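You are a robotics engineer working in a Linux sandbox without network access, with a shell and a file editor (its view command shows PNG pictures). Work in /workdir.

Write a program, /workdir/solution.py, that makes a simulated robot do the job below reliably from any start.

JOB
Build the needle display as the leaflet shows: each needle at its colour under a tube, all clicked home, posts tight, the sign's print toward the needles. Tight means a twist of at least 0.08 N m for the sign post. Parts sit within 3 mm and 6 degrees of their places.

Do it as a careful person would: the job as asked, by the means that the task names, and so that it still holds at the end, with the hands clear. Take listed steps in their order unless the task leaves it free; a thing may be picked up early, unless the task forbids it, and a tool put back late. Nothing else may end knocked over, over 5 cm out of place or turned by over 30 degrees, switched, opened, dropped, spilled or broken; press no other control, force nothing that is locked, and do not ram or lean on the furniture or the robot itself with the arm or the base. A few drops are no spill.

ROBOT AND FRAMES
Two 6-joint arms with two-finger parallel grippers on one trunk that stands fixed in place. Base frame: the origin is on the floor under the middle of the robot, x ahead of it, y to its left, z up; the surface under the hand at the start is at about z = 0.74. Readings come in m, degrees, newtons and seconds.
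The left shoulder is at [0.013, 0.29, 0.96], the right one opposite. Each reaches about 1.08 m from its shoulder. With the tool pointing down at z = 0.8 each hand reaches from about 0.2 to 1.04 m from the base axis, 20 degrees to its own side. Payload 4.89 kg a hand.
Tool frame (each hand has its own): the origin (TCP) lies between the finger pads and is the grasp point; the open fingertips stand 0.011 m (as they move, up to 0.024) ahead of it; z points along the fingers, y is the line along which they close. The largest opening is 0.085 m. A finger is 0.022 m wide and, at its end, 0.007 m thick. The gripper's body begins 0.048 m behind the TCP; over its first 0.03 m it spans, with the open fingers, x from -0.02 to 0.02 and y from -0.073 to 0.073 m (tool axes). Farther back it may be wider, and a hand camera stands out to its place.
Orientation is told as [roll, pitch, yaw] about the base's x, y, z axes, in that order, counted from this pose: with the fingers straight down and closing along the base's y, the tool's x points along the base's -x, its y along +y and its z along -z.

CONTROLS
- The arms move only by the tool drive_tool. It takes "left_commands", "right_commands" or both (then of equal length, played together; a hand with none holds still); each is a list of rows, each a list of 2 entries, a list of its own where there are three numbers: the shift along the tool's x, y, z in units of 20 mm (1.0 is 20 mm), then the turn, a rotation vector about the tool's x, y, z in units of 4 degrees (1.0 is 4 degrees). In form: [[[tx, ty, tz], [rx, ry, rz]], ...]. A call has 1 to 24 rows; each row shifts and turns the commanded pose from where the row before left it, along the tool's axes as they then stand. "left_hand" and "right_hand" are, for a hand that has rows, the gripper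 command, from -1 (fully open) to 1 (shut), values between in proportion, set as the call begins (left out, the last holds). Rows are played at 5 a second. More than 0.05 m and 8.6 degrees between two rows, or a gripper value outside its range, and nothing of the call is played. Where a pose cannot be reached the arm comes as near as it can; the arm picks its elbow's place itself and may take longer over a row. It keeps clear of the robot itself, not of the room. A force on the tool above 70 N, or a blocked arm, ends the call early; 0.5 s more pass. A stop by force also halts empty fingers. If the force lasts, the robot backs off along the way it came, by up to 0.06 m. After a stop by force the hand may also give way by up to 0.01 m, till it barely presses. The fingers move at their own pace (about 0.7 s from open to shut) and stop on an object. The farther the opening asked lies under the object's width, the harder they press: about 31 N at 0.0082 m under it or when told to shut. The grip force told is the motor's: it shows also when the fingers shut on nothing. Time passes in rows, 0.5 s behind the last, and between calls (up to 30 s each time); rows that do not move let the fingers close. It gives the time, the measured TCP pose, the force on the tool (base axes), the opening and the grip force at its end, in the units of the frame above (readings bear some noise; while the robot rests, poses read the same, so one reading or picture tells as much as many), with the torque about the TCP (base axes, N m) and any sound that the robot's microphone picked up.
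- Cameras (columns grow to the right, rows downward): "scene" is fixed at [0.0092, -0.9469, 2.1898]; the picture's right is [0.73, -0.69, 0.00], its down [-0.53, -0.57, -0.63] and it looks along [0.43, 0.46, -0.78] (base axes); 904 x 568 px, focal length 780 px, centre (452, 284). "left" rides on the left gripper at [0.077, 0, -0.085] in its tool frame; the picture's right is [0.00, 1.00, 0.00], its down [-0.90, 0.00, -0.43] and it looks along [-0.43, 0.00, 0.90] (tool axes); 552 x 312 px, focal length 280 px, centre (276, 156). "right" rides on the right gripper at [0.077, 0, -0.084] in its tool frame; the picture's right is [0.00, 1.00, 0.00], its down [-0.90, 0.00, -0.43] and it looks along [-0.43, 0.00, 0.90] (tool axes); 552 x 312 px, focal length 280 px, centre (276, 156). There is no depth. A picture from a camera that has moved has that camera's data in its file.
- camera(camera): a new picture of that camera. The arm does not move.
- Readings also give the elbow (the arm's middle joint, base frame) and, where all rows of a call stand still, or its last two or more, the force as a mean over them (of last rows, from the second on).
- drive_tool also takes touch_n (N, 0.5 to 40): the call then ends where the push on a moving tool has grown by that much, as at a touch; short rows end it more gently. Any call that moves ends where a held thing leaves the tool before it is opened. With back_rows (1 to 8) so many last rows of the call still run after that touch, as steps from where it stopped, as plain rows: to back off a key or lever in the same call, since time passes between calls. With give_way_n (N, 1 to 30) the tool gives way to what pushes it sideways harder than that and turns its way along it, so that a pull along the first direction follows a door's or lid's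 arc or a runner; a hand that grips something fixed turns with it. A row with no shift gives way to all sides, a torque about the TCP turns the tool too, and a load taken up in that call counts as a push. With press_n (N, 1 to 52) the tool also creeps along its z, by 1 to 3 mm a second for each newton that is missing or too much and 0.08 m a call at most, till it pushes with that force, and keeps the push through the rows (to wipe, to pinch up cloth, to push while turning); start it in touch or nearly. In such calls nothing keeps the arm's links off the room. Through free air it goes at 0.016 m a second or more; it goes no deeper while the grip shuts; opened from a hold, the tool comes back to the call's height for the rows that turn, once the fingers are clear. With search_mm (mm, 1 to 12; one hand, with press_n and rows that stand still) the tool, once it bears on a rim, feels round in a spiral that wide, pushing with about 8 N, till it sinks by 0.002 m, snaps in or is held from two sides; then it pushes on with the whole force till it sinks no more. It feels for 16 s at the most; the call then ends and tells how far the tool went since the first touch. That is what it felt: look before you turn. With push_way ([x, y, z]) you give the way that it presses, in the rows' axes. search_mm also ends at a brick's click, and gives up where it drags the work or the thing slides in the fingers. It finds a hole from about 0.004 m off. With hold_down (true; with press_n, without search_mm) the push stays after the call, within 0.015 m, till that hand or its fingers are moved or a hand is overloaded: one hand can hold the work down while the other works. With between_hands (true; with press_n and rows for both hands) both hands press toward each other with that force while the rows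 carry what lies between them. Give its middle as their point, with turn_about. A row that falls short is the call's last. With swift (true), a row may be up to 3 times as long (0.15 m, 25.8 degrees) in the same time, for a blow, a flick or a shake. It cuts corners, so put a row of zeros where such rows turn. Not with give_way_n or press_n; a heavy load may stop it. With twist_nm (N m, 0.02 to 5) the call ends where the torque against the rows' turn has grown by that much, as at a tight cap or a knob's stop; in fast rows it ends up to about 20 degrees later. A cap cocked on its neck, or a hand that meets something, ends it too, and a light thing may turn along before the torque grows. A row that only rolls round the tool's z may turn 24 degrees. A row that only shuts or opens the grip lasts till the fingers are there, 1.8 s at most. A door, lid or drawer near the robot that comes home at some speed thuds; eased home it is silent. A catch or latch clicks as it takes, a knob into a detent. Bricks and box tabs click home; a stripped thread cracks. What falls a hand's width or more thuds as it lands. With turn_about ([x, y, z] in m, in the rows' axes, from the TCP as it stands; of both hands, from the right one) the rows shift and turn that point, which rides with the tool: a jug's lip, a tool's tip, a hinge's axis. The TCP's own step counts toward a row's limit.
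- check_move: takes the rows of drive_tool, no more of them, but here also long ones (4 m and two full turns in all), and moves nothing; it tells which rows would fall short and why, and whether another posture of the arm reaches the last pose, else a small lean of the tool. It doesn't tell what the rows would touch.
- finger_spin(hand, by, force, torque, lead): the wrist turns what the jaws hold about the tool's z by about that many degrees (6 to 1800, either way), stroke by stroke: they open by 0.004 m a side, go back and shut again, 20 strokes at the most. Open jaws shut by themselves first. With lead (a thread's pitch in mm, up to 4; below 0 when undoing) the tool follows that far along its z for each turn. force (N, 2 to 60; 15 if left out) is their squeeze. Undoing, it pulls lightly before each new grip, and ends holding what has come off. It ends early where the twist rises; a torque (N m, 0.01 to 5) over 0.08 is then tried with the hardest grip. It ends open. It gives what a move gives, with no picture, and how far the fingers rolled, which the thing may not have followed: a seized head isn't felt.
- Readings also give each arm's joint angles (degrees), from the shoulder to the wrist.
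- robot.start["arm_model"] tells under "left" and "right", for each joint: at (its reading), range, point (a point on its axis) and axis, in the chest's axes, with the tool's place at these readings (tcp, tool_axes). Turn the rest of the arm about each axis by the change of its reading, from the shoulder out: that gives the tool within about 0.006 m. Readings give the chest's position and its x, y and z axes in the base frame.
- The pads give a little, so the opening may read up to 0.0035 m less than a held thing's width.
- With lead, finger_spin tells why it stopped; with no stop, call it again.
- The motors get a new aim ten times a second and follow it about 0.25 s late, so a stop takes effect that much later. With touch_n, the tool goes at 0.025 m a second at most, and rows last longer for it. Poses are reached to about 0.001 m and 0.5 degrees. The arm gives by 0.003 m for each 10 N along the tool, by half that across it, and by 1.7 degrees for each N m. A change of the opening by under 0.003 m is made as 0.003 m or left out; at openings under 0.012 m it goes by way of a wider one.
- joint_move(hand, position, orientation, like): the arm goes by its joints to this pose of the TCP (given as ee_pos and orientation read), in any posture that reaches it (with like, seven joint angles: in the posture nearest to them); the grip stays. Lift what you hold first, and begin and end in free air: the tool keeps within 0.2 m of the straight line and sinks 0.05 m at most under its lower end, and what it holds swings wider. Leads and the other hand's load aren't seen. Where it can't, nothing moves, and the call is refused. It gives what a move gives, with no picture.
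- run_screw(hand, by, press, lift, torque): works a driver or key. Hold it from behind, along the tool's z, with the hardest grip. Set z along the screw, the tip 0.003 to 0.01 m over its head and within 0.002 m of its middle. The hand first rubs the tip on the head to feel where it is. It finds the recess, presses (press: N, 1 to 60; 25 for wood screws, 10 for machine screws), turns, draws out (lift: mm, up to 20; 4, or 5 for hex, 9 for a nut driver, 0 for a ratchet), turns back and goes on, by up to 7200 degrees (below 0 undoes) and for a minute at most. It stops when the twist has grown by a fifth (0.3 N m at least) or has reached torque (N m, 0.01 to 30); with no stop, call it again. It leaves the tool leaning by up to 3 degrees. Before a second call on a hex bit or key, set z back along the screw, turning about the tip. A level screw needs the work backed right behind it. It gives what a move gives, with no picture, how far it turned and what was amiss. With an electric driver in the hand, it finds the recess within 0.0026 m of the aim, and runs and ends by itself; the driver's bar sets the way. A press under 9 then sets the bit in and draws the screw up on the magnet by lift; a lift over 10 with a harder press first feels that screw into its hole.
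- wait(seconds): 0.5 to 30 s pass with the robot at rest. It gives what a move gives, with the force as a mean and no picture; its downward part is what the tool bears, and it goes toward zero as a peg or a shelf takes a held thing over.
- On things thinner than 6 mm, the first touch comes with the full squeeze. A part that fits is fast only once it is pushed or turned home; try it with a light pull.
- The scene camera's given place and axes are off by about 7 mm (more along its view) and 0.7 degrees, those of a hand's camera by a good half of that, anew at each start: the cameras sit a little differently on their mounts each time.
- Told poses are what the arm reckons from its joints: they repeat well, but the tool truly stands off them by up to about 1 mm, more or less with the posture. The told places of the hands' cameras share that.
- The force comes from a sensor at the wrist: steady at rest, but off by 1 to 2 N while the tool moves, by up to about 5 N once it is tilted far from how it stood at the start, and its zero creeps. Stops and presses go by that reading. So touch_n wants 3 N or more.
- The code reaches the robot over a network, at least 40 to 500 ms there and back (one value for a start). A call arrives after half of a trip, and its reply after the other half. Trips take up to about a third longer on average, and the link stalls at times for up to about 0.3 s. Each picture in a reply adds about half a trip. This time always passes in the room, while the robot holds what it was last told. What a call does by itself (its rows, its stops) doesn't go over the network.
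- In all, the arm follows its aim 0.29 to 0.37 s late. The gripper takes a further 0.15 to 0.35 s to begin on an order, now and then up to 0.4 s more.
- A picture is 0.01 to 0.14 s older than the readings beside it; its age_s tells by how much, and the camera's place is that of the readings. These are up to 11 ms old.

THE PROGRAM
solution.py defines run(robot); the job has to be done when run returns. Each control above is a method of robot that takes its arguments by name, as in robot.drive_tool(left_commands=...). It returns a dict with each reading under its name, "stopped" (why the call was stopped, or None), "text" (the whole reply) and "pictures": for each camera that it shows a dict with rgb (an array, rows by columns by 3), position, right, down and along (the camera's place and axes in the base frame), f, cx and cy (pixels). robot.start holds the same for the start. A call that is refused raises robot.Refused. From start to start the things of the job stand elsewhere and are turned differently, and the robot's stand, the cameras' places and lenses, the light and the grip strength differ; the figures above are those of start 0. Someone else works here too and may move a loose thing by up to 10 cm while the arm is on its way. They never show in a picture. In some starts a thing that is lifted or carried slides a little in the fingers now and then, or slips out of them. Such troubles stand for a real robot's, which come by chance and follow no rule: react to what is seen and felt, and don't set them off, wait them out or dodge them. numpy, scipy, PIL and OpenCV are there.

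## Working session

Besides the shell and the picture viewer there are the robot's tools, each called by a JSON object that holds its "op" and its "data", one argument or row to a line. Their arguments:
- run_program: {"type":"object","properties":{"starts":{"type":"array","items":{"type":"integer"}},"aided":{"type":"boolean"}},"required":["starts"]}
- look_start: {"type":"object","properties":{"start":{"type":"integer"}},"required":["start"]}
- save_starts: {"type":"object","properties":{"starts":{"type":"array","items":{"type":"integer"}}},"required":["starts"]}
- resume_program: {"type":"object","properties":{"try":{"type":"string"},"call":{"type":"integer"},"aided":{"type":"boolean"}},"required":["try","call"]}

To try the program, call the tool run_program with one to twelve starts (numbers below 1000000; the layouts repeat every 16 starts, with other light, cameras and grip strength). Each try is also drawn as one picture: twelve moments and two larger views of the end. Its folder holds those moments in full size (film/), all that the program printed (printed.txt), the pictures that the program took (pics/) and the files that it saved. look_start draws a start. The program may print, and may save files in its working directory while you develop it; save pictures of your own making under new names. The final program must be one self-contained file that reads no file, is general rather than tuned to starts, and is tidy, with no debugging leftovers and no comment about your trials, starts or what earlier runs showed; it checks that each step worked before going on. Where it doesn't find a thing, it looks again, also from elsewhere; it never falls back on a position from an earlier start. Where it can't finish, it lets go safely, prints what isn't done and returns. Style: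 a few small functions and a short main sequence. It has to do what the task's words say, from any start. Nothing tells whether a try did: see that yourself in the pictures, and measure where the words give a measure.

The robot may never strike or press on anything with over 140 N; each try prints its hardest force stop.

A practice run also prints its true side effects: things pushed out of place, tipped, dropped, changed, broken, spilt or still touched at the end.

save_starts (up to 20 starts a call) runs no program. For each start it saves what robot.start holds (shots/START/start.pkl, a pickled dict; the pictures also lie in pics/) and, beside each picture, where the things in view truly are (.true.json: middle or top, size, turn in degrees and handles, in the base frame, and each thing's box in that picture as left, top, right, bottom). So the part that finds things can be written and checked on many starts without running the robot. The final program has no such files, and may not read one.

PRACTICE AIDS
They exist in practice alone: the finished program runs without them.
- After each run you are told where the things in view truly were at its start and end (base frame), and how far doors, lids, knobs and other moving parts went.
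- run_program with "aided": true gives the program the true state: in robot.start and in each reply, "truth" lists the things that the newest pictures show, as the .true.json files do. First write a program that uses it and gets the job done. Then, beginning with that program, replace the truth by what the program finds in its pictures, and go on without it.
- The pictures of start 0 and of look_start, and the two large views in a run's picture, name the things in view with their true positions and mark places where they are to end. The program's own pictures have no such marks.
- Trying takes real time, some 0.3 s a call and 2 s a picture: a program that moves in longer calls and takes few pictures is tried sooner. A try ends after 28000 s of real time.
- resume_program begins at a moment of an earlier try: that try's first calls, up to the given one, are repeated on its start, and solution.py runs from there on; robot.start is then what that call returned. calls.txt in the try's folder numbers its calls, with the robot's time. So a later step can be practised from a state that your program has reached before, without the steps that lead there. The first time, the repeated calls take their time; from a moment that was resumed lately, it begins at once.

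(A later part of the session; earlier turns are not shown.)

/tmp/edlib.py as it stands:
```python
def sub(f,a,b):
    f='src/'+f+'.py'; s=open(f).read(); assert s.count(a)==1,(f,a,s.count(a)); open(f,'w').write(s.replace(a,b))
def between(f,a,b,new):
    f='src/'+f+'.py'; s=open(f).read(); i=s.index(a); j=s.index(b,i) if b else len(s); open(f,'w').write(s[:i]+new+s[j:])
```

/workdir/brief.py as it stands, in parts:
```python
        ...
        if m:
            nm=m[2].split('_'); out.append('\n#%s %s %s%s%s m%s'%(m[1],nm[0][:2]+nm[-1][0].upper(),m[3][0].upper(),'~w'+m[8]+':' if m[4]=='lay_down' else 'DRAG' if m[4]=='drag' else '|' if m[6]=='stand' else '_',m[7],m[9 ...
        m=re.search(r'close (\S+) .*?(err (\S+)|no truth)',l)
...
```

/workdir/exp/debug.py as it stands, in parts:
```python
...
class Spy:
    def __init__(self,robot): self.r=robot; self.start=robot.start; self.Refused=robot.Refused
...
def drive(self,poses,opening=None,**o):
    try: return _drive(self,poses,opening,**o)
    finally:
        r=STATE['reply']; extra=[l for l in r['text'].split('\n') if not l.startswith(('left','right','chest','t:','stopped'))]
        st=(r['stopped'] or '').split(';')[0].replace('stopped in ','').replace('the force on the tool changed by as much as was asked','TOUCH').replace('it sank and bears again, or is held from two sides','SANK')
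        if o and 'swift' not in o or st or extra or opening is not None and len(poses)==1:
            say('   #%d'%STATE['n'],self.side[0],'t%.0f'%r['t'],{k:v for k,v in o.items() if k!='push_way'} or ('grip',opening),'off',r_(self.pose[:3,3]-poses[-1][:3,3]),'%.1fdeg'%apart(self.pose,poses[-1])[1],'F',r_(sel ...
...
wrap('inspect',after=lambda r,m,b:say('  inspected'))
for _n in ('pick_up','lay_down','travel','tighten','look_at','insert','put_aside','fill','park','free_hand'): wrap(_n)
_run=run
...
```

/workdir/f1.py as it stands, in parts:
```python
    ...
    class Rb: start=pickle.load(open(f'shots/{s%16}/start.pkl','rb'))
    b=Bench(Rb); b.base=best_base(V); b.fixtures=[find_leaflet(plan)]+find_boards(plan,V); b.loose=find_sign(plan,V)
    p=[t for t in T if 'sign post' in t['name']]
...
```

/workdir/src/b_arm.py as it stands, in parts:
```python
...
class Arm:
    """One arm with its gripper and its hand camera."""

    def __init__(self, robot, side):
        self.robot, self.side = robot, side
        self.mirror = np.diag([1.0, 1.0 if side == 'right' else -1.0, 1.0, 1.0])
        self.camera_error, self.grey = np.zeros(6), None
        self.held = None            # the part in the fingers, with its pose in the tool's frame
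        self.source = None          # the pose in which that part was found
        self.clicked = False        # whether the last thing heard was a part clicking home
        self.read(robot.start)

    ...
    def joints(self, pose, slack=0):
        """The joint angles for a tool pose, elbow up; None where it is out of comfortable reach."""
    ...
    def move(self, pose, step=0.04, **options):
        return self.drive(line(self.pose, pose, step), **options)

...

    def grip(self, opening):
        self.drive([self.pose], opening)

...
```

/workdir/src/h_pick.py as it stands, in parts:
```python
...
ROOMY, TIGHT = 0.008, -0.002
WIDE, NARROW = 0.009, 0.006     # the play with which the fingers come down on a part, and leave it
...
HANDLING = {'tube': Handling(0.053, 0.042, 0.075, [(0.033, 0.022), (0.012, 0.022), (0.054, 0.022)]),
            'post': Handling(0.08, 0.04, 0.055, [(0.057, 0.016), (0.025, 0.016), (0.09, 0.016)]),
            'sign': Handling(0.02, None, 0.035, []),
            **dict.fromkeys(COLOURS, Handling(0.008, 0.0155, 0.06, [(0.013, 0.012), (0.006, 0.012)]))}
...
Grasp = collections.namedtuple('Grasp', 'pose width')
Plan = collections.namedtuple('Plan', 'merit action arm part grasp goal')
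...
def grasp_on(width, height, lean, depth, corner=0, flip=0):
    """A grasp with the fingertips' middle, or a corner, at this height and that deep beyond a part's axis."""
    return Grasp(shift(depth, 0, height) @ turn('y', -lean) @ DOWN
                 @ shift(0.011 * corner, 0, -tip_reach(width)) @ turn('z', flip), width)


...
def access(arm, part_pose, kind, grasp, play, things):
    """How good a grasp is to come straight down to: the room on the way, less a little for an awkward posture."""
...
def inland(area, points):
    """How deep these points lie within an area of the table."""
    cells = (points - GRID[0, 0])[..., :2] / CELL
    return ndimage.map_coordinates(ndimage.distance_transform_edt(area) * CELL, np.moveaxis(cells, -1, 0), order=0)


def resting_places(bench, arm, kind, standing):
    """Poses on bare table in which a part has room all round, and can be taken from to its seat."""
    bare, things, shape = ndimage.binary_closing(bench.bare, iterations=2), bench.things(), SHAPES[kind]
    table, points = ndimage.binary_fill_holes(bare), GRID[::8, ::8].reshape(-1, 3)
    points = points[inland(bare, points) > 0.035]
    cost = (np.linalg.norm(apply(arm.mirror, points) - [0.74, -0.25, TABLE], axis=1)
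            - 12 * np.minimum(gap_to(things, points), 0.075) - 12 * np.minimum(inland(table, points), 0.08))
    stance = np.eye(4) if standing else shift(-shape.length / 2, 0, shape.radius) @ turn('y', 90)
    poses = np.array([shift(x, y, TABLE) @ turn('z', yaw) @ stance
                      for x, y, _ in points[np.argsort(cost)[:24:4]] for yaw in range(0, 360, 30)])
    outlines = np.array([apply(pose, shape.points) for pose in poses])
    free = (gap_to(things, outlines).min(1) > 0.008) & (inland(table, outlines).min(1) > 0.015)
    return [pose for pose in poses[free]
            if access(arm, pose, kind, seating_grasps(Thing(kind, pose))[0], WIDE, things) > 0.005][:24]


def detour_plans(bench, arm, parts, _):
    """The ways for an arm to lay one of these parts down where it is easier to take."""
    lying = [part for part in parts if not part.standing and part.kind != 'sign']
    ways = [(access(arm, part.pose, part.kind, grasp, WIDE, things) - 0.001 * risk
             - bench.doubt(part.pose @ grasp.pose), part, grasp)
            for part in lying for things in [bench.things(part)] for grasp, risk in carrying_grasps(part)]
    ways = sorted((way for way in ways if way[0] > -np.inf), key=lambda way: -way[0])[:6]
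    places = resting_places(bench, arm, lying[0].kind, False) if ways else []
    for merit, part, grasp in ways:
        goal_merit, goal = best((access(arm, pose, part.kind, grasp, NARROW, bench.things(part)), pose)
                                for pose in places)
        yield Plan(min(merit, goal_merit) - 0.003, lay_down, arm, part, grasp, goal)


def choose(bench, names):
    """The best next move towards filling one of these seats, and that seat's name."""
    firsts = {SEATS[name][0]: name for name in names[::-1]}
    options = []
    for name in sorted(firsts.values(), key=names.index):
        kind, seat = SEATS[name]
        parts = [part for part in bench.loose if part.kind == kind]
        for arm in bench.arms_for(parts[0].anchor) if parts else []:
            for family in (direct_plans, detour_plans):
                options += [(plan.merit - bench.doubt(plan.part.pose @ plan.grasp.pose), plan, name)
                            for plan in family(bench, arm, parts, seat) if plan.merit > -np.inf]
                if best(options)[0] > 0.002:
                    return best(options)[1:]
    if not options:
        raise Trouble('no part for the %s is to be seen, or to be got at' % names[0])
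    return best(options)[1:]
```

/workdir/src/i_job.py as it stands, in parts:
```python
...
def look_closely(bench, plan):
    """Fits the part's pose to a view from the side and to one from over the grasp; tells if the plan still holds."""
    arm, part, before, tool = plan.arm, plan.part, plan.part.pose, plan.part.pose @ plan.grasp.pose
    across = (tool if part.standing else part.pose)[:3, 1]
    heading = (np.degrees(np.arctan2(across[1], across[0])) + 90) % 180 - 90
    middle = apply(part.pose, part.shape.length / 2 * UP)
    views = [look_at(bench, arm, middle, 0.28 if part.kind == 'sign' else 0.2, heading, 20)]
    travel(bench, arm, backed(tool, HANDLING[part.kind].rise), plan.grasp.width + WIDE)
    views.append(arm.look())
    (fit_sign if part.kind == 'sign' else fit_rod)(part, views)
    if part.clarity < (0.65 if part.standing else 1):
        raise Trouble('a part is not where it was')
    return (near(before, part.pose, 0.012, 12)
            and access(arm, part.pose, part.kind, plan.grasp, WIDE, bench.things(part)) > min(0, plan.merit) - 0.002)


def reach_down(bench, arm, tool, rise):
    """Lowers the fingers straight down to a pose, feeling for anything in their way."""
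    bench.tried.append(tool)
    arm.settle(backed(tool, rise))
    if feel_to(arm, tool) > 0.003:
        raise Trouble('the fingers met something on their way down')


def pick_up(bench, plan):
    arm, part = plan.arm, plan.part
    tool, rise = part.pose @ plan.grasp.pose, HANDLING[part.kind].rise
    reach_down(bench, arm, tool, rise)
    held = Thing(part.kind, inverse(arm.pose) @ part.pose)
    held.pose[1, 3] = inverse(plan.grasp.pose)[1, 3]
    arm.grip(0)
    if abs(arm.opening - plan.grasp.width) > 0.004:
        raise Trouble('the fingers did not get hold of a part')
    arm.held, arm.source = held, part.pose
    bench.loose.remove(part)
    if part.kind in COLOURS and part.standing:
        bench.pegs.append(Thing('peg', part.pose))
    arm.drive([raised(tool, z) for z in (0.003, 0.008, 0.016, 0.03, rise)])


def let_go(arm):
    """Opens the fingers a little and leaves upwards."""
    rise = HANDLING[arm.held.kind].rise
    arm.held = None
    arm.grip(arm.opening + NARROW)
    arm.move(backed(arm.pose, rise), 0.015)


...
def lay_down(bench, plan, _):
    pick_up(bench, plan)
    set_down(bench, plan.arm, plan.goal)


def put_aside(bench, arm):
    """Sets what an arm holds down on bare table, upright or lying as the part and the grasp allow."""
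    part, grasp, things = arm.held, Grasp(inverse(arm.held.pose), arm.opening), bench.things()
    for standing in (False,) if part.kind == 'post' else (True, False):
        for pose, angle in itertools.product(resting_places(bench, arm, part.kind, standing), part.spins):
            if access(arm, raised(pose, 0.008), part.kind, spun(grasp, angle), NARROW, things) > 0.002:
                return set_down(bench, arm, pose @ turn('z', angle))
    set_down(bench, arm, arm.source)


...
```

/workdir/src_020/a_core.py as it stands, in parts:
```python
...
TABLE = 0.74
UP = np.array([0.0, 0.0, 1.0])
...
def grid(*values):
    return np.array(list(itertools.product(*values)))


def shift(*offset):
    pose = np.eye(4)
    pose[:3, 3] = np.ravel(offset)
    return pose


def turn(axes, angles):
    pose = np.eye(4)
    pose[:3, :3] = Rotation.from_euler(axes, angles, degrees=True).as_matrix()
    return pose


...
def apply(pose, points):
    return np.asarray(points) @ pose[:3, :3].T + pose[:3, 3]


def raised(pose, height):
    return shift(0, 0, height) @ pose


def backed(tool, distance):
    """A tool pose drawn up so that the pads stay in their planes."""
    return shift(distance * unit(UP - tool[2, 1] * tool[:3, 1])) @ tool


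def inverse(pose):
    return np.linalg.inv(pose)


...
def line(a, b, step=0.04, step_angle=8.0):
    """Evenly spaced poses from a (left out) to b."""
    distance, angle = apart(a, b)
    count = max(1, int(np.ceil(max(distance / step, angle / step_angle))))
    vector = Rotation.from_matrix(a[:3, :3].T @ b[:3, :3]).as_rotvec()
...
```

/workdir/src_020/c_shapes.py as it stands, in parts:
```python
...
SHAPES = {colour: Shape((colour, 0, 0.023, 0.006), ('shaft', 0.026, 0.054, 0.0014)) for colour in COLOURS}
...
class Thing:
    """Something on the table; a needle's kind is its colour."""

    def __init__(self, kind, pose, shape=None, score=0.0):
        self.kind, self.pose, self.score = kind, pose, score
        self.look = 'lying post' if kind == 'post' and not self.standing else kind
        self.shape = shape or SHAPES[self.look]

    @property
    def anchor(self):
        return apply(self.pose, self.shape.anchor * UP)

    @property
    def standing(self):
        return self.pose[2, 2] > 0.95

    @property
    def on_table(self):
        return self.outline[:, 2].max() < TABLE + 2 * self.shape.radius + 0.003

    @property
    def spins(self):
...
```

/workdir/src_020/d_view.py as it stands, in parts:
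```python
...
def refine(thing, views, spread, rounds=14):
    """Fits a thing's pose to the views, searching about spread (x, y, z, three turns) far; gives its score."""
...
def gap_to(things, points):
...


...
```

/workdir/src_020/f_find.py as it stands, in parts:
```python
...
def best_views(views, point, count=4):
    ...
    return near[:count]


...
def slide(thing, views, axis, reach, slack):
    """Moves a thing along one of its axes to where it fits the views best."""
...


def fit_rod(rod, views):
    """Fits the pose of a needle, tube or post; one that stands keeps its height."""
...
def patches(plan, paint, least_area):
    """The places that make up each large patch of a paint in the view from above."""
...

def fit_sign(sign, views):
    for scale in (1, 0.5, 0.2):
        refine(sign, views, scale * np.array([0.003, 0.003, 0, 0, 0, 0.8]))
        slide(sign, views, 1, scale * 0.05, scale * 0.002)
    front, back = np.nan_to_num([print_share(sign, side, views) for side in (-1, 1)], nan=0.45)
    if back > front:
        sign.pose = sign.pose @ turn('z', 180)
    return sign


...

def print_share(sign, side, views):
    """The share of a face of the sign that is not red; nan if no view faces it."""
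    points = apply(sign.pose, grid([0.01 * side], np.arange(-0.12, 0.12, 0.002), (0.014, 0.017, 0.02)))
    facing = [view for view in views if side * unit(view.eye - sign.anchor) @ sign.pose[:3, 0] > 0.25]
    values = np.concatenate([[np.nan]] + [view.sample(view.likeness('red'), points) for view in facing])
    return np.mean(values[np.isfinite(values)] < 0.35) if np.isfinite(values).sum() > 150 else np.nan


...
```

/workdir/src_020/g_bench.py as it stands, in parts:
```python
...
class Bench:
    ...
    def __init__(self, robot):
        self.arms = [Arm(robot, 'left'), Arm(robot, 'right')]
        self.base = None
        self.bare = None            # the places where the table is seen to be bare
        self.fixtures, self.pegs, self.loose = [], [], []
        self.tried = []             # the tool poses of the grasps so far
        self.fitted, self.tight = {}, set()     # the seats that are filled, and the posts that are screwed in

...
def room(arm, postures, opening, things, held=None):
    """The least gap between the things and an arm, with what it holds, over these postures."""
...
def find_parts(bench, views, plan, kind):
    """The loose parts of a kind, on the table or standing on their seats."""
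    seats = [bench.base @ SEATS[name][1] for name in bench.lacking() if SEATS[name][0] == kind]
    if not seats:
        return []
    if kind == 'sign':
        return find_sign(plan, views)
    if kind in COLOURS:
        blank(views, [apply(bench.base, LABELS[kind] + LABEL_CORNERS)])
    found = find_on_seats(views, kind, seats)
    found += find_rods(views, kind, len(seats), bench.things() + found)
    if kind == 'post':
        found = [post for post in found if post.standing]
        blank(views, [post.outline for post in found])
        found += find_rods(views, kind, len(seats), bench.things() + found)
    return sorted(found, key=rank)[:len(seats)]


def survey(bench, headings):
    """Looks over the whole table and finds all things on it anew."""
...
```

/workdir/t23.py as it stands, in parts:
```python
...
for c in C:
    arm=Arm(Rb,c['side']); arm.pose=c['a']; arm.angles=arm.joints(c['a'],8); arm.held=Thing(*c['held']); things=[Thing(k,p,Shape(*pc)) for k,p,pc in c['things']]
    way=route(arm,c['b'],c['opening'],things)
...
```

View /workdir/view/w.png

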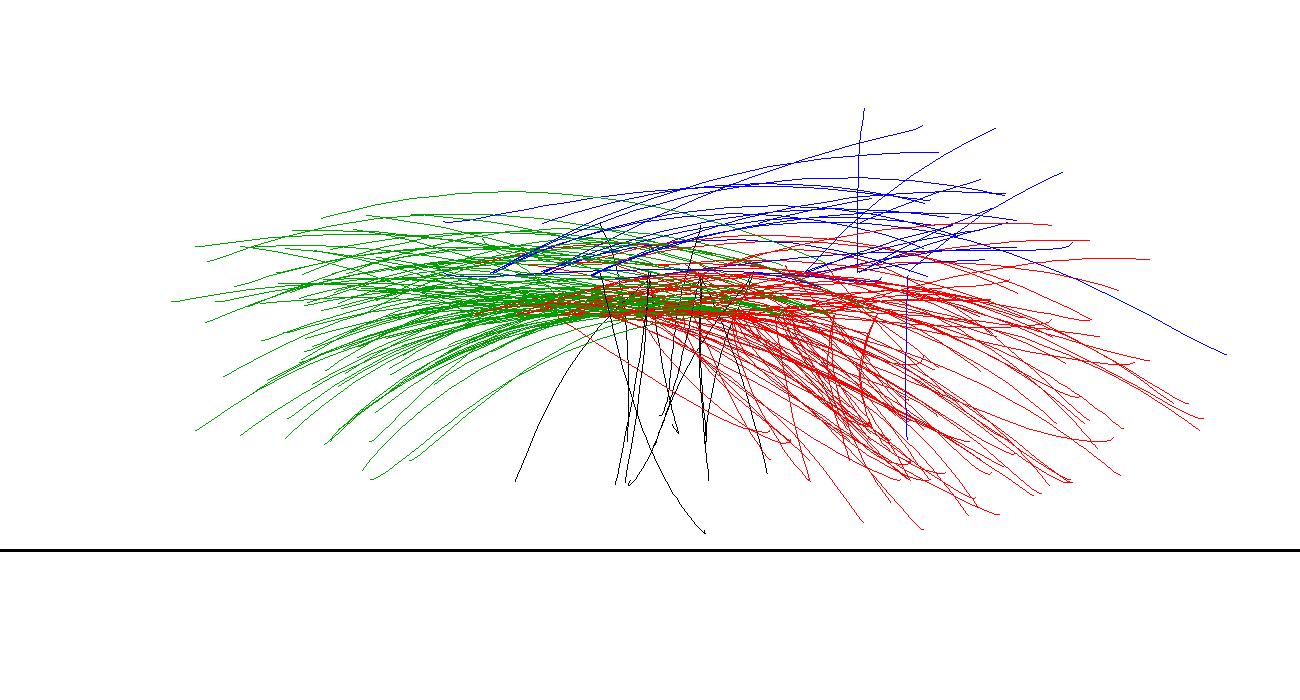

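```bash
cd /workdir && cp -r src src_023 && python3 - <<'E'
from edlib import *
# --- remember how parts left the hand
sub('b_arm','''    def __init__(self, robot, side):
        self.robot, self.side = robot, side
''','''    def __init__(self, robot, side, released):
        self.robot, self.side = robot, side
        self.released = released    # for each kind of part, the pose in which it last left a hand
''')
sub('b_arm','''                self.held = None
                raise Trouble''','''                self.part_gone()
                raise Trouble''')
sub('b_arm','''    def grip(self, opening):''','''    def part_gone(self):
        self.released[self.held.kind], self.held = self.pose @ self.held.pose, None

    def grip(self, opening):''')
sub('g_bench',"""        self.arms = [Arm(robot, 'left'), Arm(robot, 'right')]
""","""        self.released = {}
        self.arms = [Arm(robot, side, self.released) for side in ('left', 'right')]
""")
sub('i_job',"""    arm.held = None
    arm.grip(arm.opening + NARROW)""","""    arm.part_gone()
    arm.grip(arm.opening + NARROW)""")
# --- the sign's orientation
between('f_find','def fit_sign(','def print_share(','''def fit_sign(sign, views, released):
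    """Fits the sign's pose; the print tells its front, and it can't have changed ends since it left a hand."""
    for scale in (1, 0.5, 0.2):
        refine(sign, views, scale * np.array([0.003, 0.003, 0, 0, 0, 0.8]))
        slide(sign, views, 1, scale * 0.05, scale * 0.002)
    front, back = np.nan_to_num([print_share(sign, side, views) for side in (-1, 1)], nan=0.45)
    if back > front:
        sign.pose = sign.pose @ turn('z', 180)
    if sign.pose[:3, 1] @ released.get('sign', sign.pose)[:3, 1] < 0:
        sign.pose = sign.pose @ shift(sign.shape.length * UP) @ turn('x', 180)
    return sign


def find_sign(plan, views, released):
    """The sign, on its edge or its face, on the table or a rack, as a list of one or none."""
    found, stances = [], (np.eye(4), shift(-0.017, 0, 0.01) @ turn('y', 90))
    for places, height, stance in itertools.product(patches(plan, 'red', 0.003), (TABLE, TABLE + 0.012), stances):
        dx, dy, x, y = cv2.fitLine(places, cv2.DIST_L1, 0, 1e-5, 1e-4)[:, 0]
        sign = Thing('sign', shift(x, y, height) @ turn('z', np.degrees(np.arctan2(-dx, dy))) @ stance)
        found.append(fit_sign(sign, best_views(views, sign.anchor, 6), released))
    return [sign for sign in sorted(found, key=lambda sign: -sign.score)[:1] if sign.clarity > 1]


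''')
sub('g_bench',"return find_sign(plan, views)","return find_sign(plan, views, bench.released)")
sub('i_job',"    across = (tool if part.standing else part.pose)[:3, 1]\n","    across = (part.pose if part.rolls else tool)[:3, 1]\n")
sub('i_job',"""    (fit_sign if part.kind == 'sign' else fit_rod)(part, views)
    if part.clarity < (0.65 if part.standing else 1):""","""    fitted = fit_sign(part, views, bench.released) if part.kind == 'sign' else fit_rod(part, views)
    if fitted.clarity < (1 if part.rolls else 0.65):""")
sub('c_shapes','''    @property
    def on_table(self):''','''    @property
    def rolls(self):
        return not self.standing and self.kind != 'sign'

    @property
    def on_table(self):''')
sub('h_pick',"    lying = [part for part in parts if not part.standing and part.kind != 'sign']\n","    lying = [part for part in parts if part.rolls]\n")
sub('h_pick',"np.minimum(inland(table, points), 0.08))","np.minimum(inland(table, points), 0.12))")
sub('h_pick','def choose(','''def shoving_plans(bench, arm, parts, _):
    """The ways for the shut fingers to shove one of these parts by its end, out from what it lies against."""
    for part, way, side, roll in itertools.product([part for part in parts if part.rolls], (1, -1), (1, -1), (0, 25)):
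        things, half = bench.things(part), part.shape.length / 2
        tip = [part.shape.radius - 0.003 - 0.011 * np.sin(np.radians(roll)), 0.007 * side, half - way * (half + 0.018)]
        touch = Grasp(shift(tip) @ turn('z', -side * roll) @ grasp_on(0, 0, 90, 0, 0, 90 * side * way).pose, 0)
        places = [part.pose @ shift(0, 0.025 * side * share, 0.07 * way * share) for share in (0, 0.5, 1)]
        ahead = apply(part.pose, (half + way * np.linspace(half, half + 0.05, 6))[:, None] * UP)
        if gap_to(things, ahead).min() > 0.002:
            merit = min(access(arm, place, part.kind, touch, 0, things) for place in places)
            yield Plan(min(merit, 0.1 * merit) - 0.002, shove, arm, part, touch, places[-1])


def tipping_plans(bench, arm, parts, _):
    """The ways for an arm to give a fallen sign a quarter turn: it is set on a rack's end, tipped most of the way."""
    signs = [part for part in parts if part.kind == 'sign' and not part.standing]
    racks = [thing.pose for thing in bench.fixtures if thing.shape is SHAPES['rack']]
    for sign, rack, end, side, flip in itertools.product(signs, racks, (0, 180), (1, -1), (90, -90)):
        across, wide, high = (2, 0.017, 0.01) if abs(sign.pose[2, 2]) < 0.5 else (0, 0.01, 0.017)
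        level = shift(sign.anchor) @ turn('z', np.degrees(np.arctan2(*sign.pose[1::-1, across])))
        tool = level @ shift(0, -0.055 * side, 0) @ turn('z', flip) @ grasp_on(2 * wide, high - 0.011, 0, 0).pose
        tipped = shift(0.06, 0, 0.012 + 0.93 * wide + 0.37 * high) @ turn('yz', [-68, 90 * side])
        goal = rack @ turn('z', end) @ tipped @ inverse(level) @ sign.pose
        grasp, things = Grasp(inverse(sign.pose) @ tool, 2 * wide), bench.things(sign)
        merit = min(access(arm, sign.pose, 'sign', grasp, WIDE, things), access(arm, goal, 'sign', grasp, NARROW, things),
                    gap_to([thing for thing in things if thing.kind != 'board'], Thing('sign', goal).outline).min())
        yield Plan(merit if merit > TIGHT else -np.inf, tip_over, arm, sign, grasp, goal)


def choose(''')
sub('h_pick',"for family in (direct_plans, detour_plans):","for family in (direct_plans, detour_plans, shoving_plans, tipping_plans):")
sub('i_job','''def pick_up(bench, plan):''','''def way_up(bench, arm, tool, rise):
    """The way up from a grasp. A part from near the table's edge is first drawn inwards, low over the table."""
    inwards = bench.base[0, 3] - 0.02 - tool[0, 3]
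    for share, height in grid((1, 0.7, 0.4), (0.025, 0.045)) if inwards > 0.02 else []:
        low, far = raised(tool, height), shift(share * inwards, 0, 0) @ tool
        way = [low] + line(low, raised(far, height), 0.02) + line(raised(far, height), raised(far, rise), 0.02)
        if room(arm, [arm.joints(pose) for pose in way], arm.opening, bench.things(), arm.held) > 0.006:
            return way
    return [raised(tool, 0.03), raised(tool, rise)]


def pick_up(bench, plan):''')
sub('i_job',"    arm.drive([raised(tool, z) for z in (0.003, 0.008, 0.016, 0.03, rise)])\n","    arm.drive([raised(tool, z) for z in (0.003, 0.008, 0.016)] + way_up(bench, arm, tool, rise))\n")
sub('i_job','''def put_aside(''','''def tip_over(bench, plan, name):
    lay_down(bench, plan, name)
    survey(bench, [0])


def shove(bench, plan, _):
    arm, rise = plan.arm, HANDLING[plan.part.kind].rise
    arm.grip(0)
    reach_down(bench, arm, plan.part.pose @ plan.grasp.pose, rise)
    arm.move(plan.goal @ plan.grasp.pose, 0.004, touch_n=5)
    arm.move(backed(arm.pose, rise), 0.015)
    survey(bench, [0])


def put_aside(''')
E
sed -i "s/'fill','park'/'fill','shove','tip_over','park'/" exp/debug.py
sed -i "s/'DRAG' if m\[4\]=='drag'/m[4].upper() if m[4] in('shove','tip_over')/" brief.py
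sed -i "s/find_sign(plan,V)/find_sign(plan,V,{})/" f1.py; sed -i "s/Arm(Rb,c\['side'\])/Arm(Rb,c['side'],{})/" t23.py; grep -n "Arm(" off.py wb.py p2.py t17.py t18.py; cat p2.py t17.py; ls view/b_* view/w*.pkl
```

```text
"""finder + planner on a recorded survey"""
from off import *
G=globals(); load_src(G)
import sys,time,re
np.set_printoptions(precision=3,suppress=True,linewidth=150)
def bench_from(d,k):
    n,E,T,after=run_surveys(G,'runs/'+d)[k]; s=int(d.split('start')[1])
    class Rb: start=pickle.load(open(f'shots/{s%16}/start.pkl','rb'))
    b=Bench(Rb); V=[shot_view(G,e) for e in E]; old=shot_view(G,after).things
    for name,(kind,seat) in SEATS.items():
        if any(t.kind==kind and near(t.pose,old[0].pose@shift(-.036,0,0)@seat,1e-6,1e-3) for t in old): b.fitted[name]=kind,seat
    b.pegs=[t for t in old if t.kind=='peg']; b.fixtures=[t for t in shot_view(G,run_surveys(G,'runs/'+d)[0][3]).things if t.kind=='leaflet']
    for a in b.arms: a.camera_error=np.ones(6)
    G['sweep']=lambda b,a,h:[v for v in V if v.e['side']==a.side]
    survey(b,[0]); return b,V,T
def show(p,name):
    return '%s %s %s m%.1f w%.0f tilt%.0f'%(name,p.action.__name__,p.arm.side[0],1000*p.merit,1000*p.grasp.width,np.degrees(np.arccos(-(p.part.pose@p.grasp.pose)[2,2])))
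def play(b,stages):
    for names in stages:
        for _ in range(20):
            if not b.lacking(names): break
            t0=time.time()
            try: p,name=choose(b,b.lacking(names))
            except Trouble as e: print('   !!',e); return
            print('  ',show(p,name),'%.0fs'%(time.time()-t0),flush=True)
            if p.action is insert: b.loose.remove(p.part); b.fitted[name]=SEATS[name]
            else: p.part.pose=p.goal
if __name__=='__main__':
  for arg in sys.argv[1:]:
    d,k,st=arg.split(':'); t0=time.time(); b,V,T=bench_from(d,int(k))
    print(d,k,'%.0fs'%(time.time()-t0),' '.join('%s%.0f'%(t.kind[:2],100*t.score) for t in b.loose),[(t.kind,t.anchor) for t in b.loose if not t.standing and t.kind!='tube'])
    play(b,[STAGES[int(c)] for c in st])
from p2 import *
from wb import why
def dump(d,k):
    b,V,T=bench_from(d,k); pickle.dump(([(t.kind,t.pose,t.shape.pieces) for t in b.fixtures],[(t.kind,t.pose) for t in b.loose],[(t.kind,t.pose) for t in b.pegs],b.base,b.bare,b.fitted),open('view/b_%s_%d.pkl'%(d,k),'wb'))
    print(d,k,[(t.kind,'%.2f'%t.score,t.anchor,t.pose[:3,2]) for t in b.loose if not t.standing and t.kind!='tube'],b.fixtures[0].pose[:3,3],b.fixtures[0].pose[:3,1])
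for a in sys.argv[1:]: d,k=a.split(':'); dump(d,int(k))
view/b_019_start68_1.pkl
view/b_019_start68_2.pkl
view/b_019_start68_5.pkl
view/b_019_start71_7.pkl
view/b_019_start72_1.pkl
view/b_019_start72_4.pkl
view/b_019_start74_2.pkl
view/b_019_start75_1.pkl
view/b_019_start75_4.pkl
view/w0.pkl
view/w17.pkl
view/w18.pkl
view/w20.pkl
view/w24.pkl
view/w25.pkl
view/w26.pkl
view/w27.pkl
view/w29.pkl
view/w30.pkl
view/w31.pkl
```

```bash
cd /workdir && ls && wc -l src/*.py
```

```text
body.py
brief.py
build.sh
edlib.py
exp
f1.py
f2.py
f3.py
geo.py
lib0.py
lk.py
mont.py
ns
off.py
old
ortho.py
p1.py
p2.py
p3.py
par.sh
pd.py
pics
runs
sh.py
shots
solution.py
src
src_015
src_016
src_018
src_020
src_023
src_ok014
start0
sv
t1.py
t10.py
t11.py
t12.py
t13.py
t14.py
t15.py
t16.py
t17.py
t18.py
t19.py
t2.py
t20.py
t21.py
t22.py
t23.py
t3.py
t4.py
t5.py
t6.py
t7.py
t8.py
t9.py
v1.py
v10.py
v11.py
v12.py
v13.py
v14.py
v15.py
v16.py
v17.py
v18.py
v19.py
v2.py
v20.py
v3.py
v4.py
v5.py
v6.py
v7.py
v8.py
v9.py
view
wb.py
   89 src/a_core.py
  107 src/b_arm.py
  128 src/c_shapes.py
  164 src/d_view.py
  105 src/e_base.py
  214 src/f_find.py
  176 src/g_bench.py
  175 src/h_pick.py
  327 src/i_job.py
 1485 total
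```

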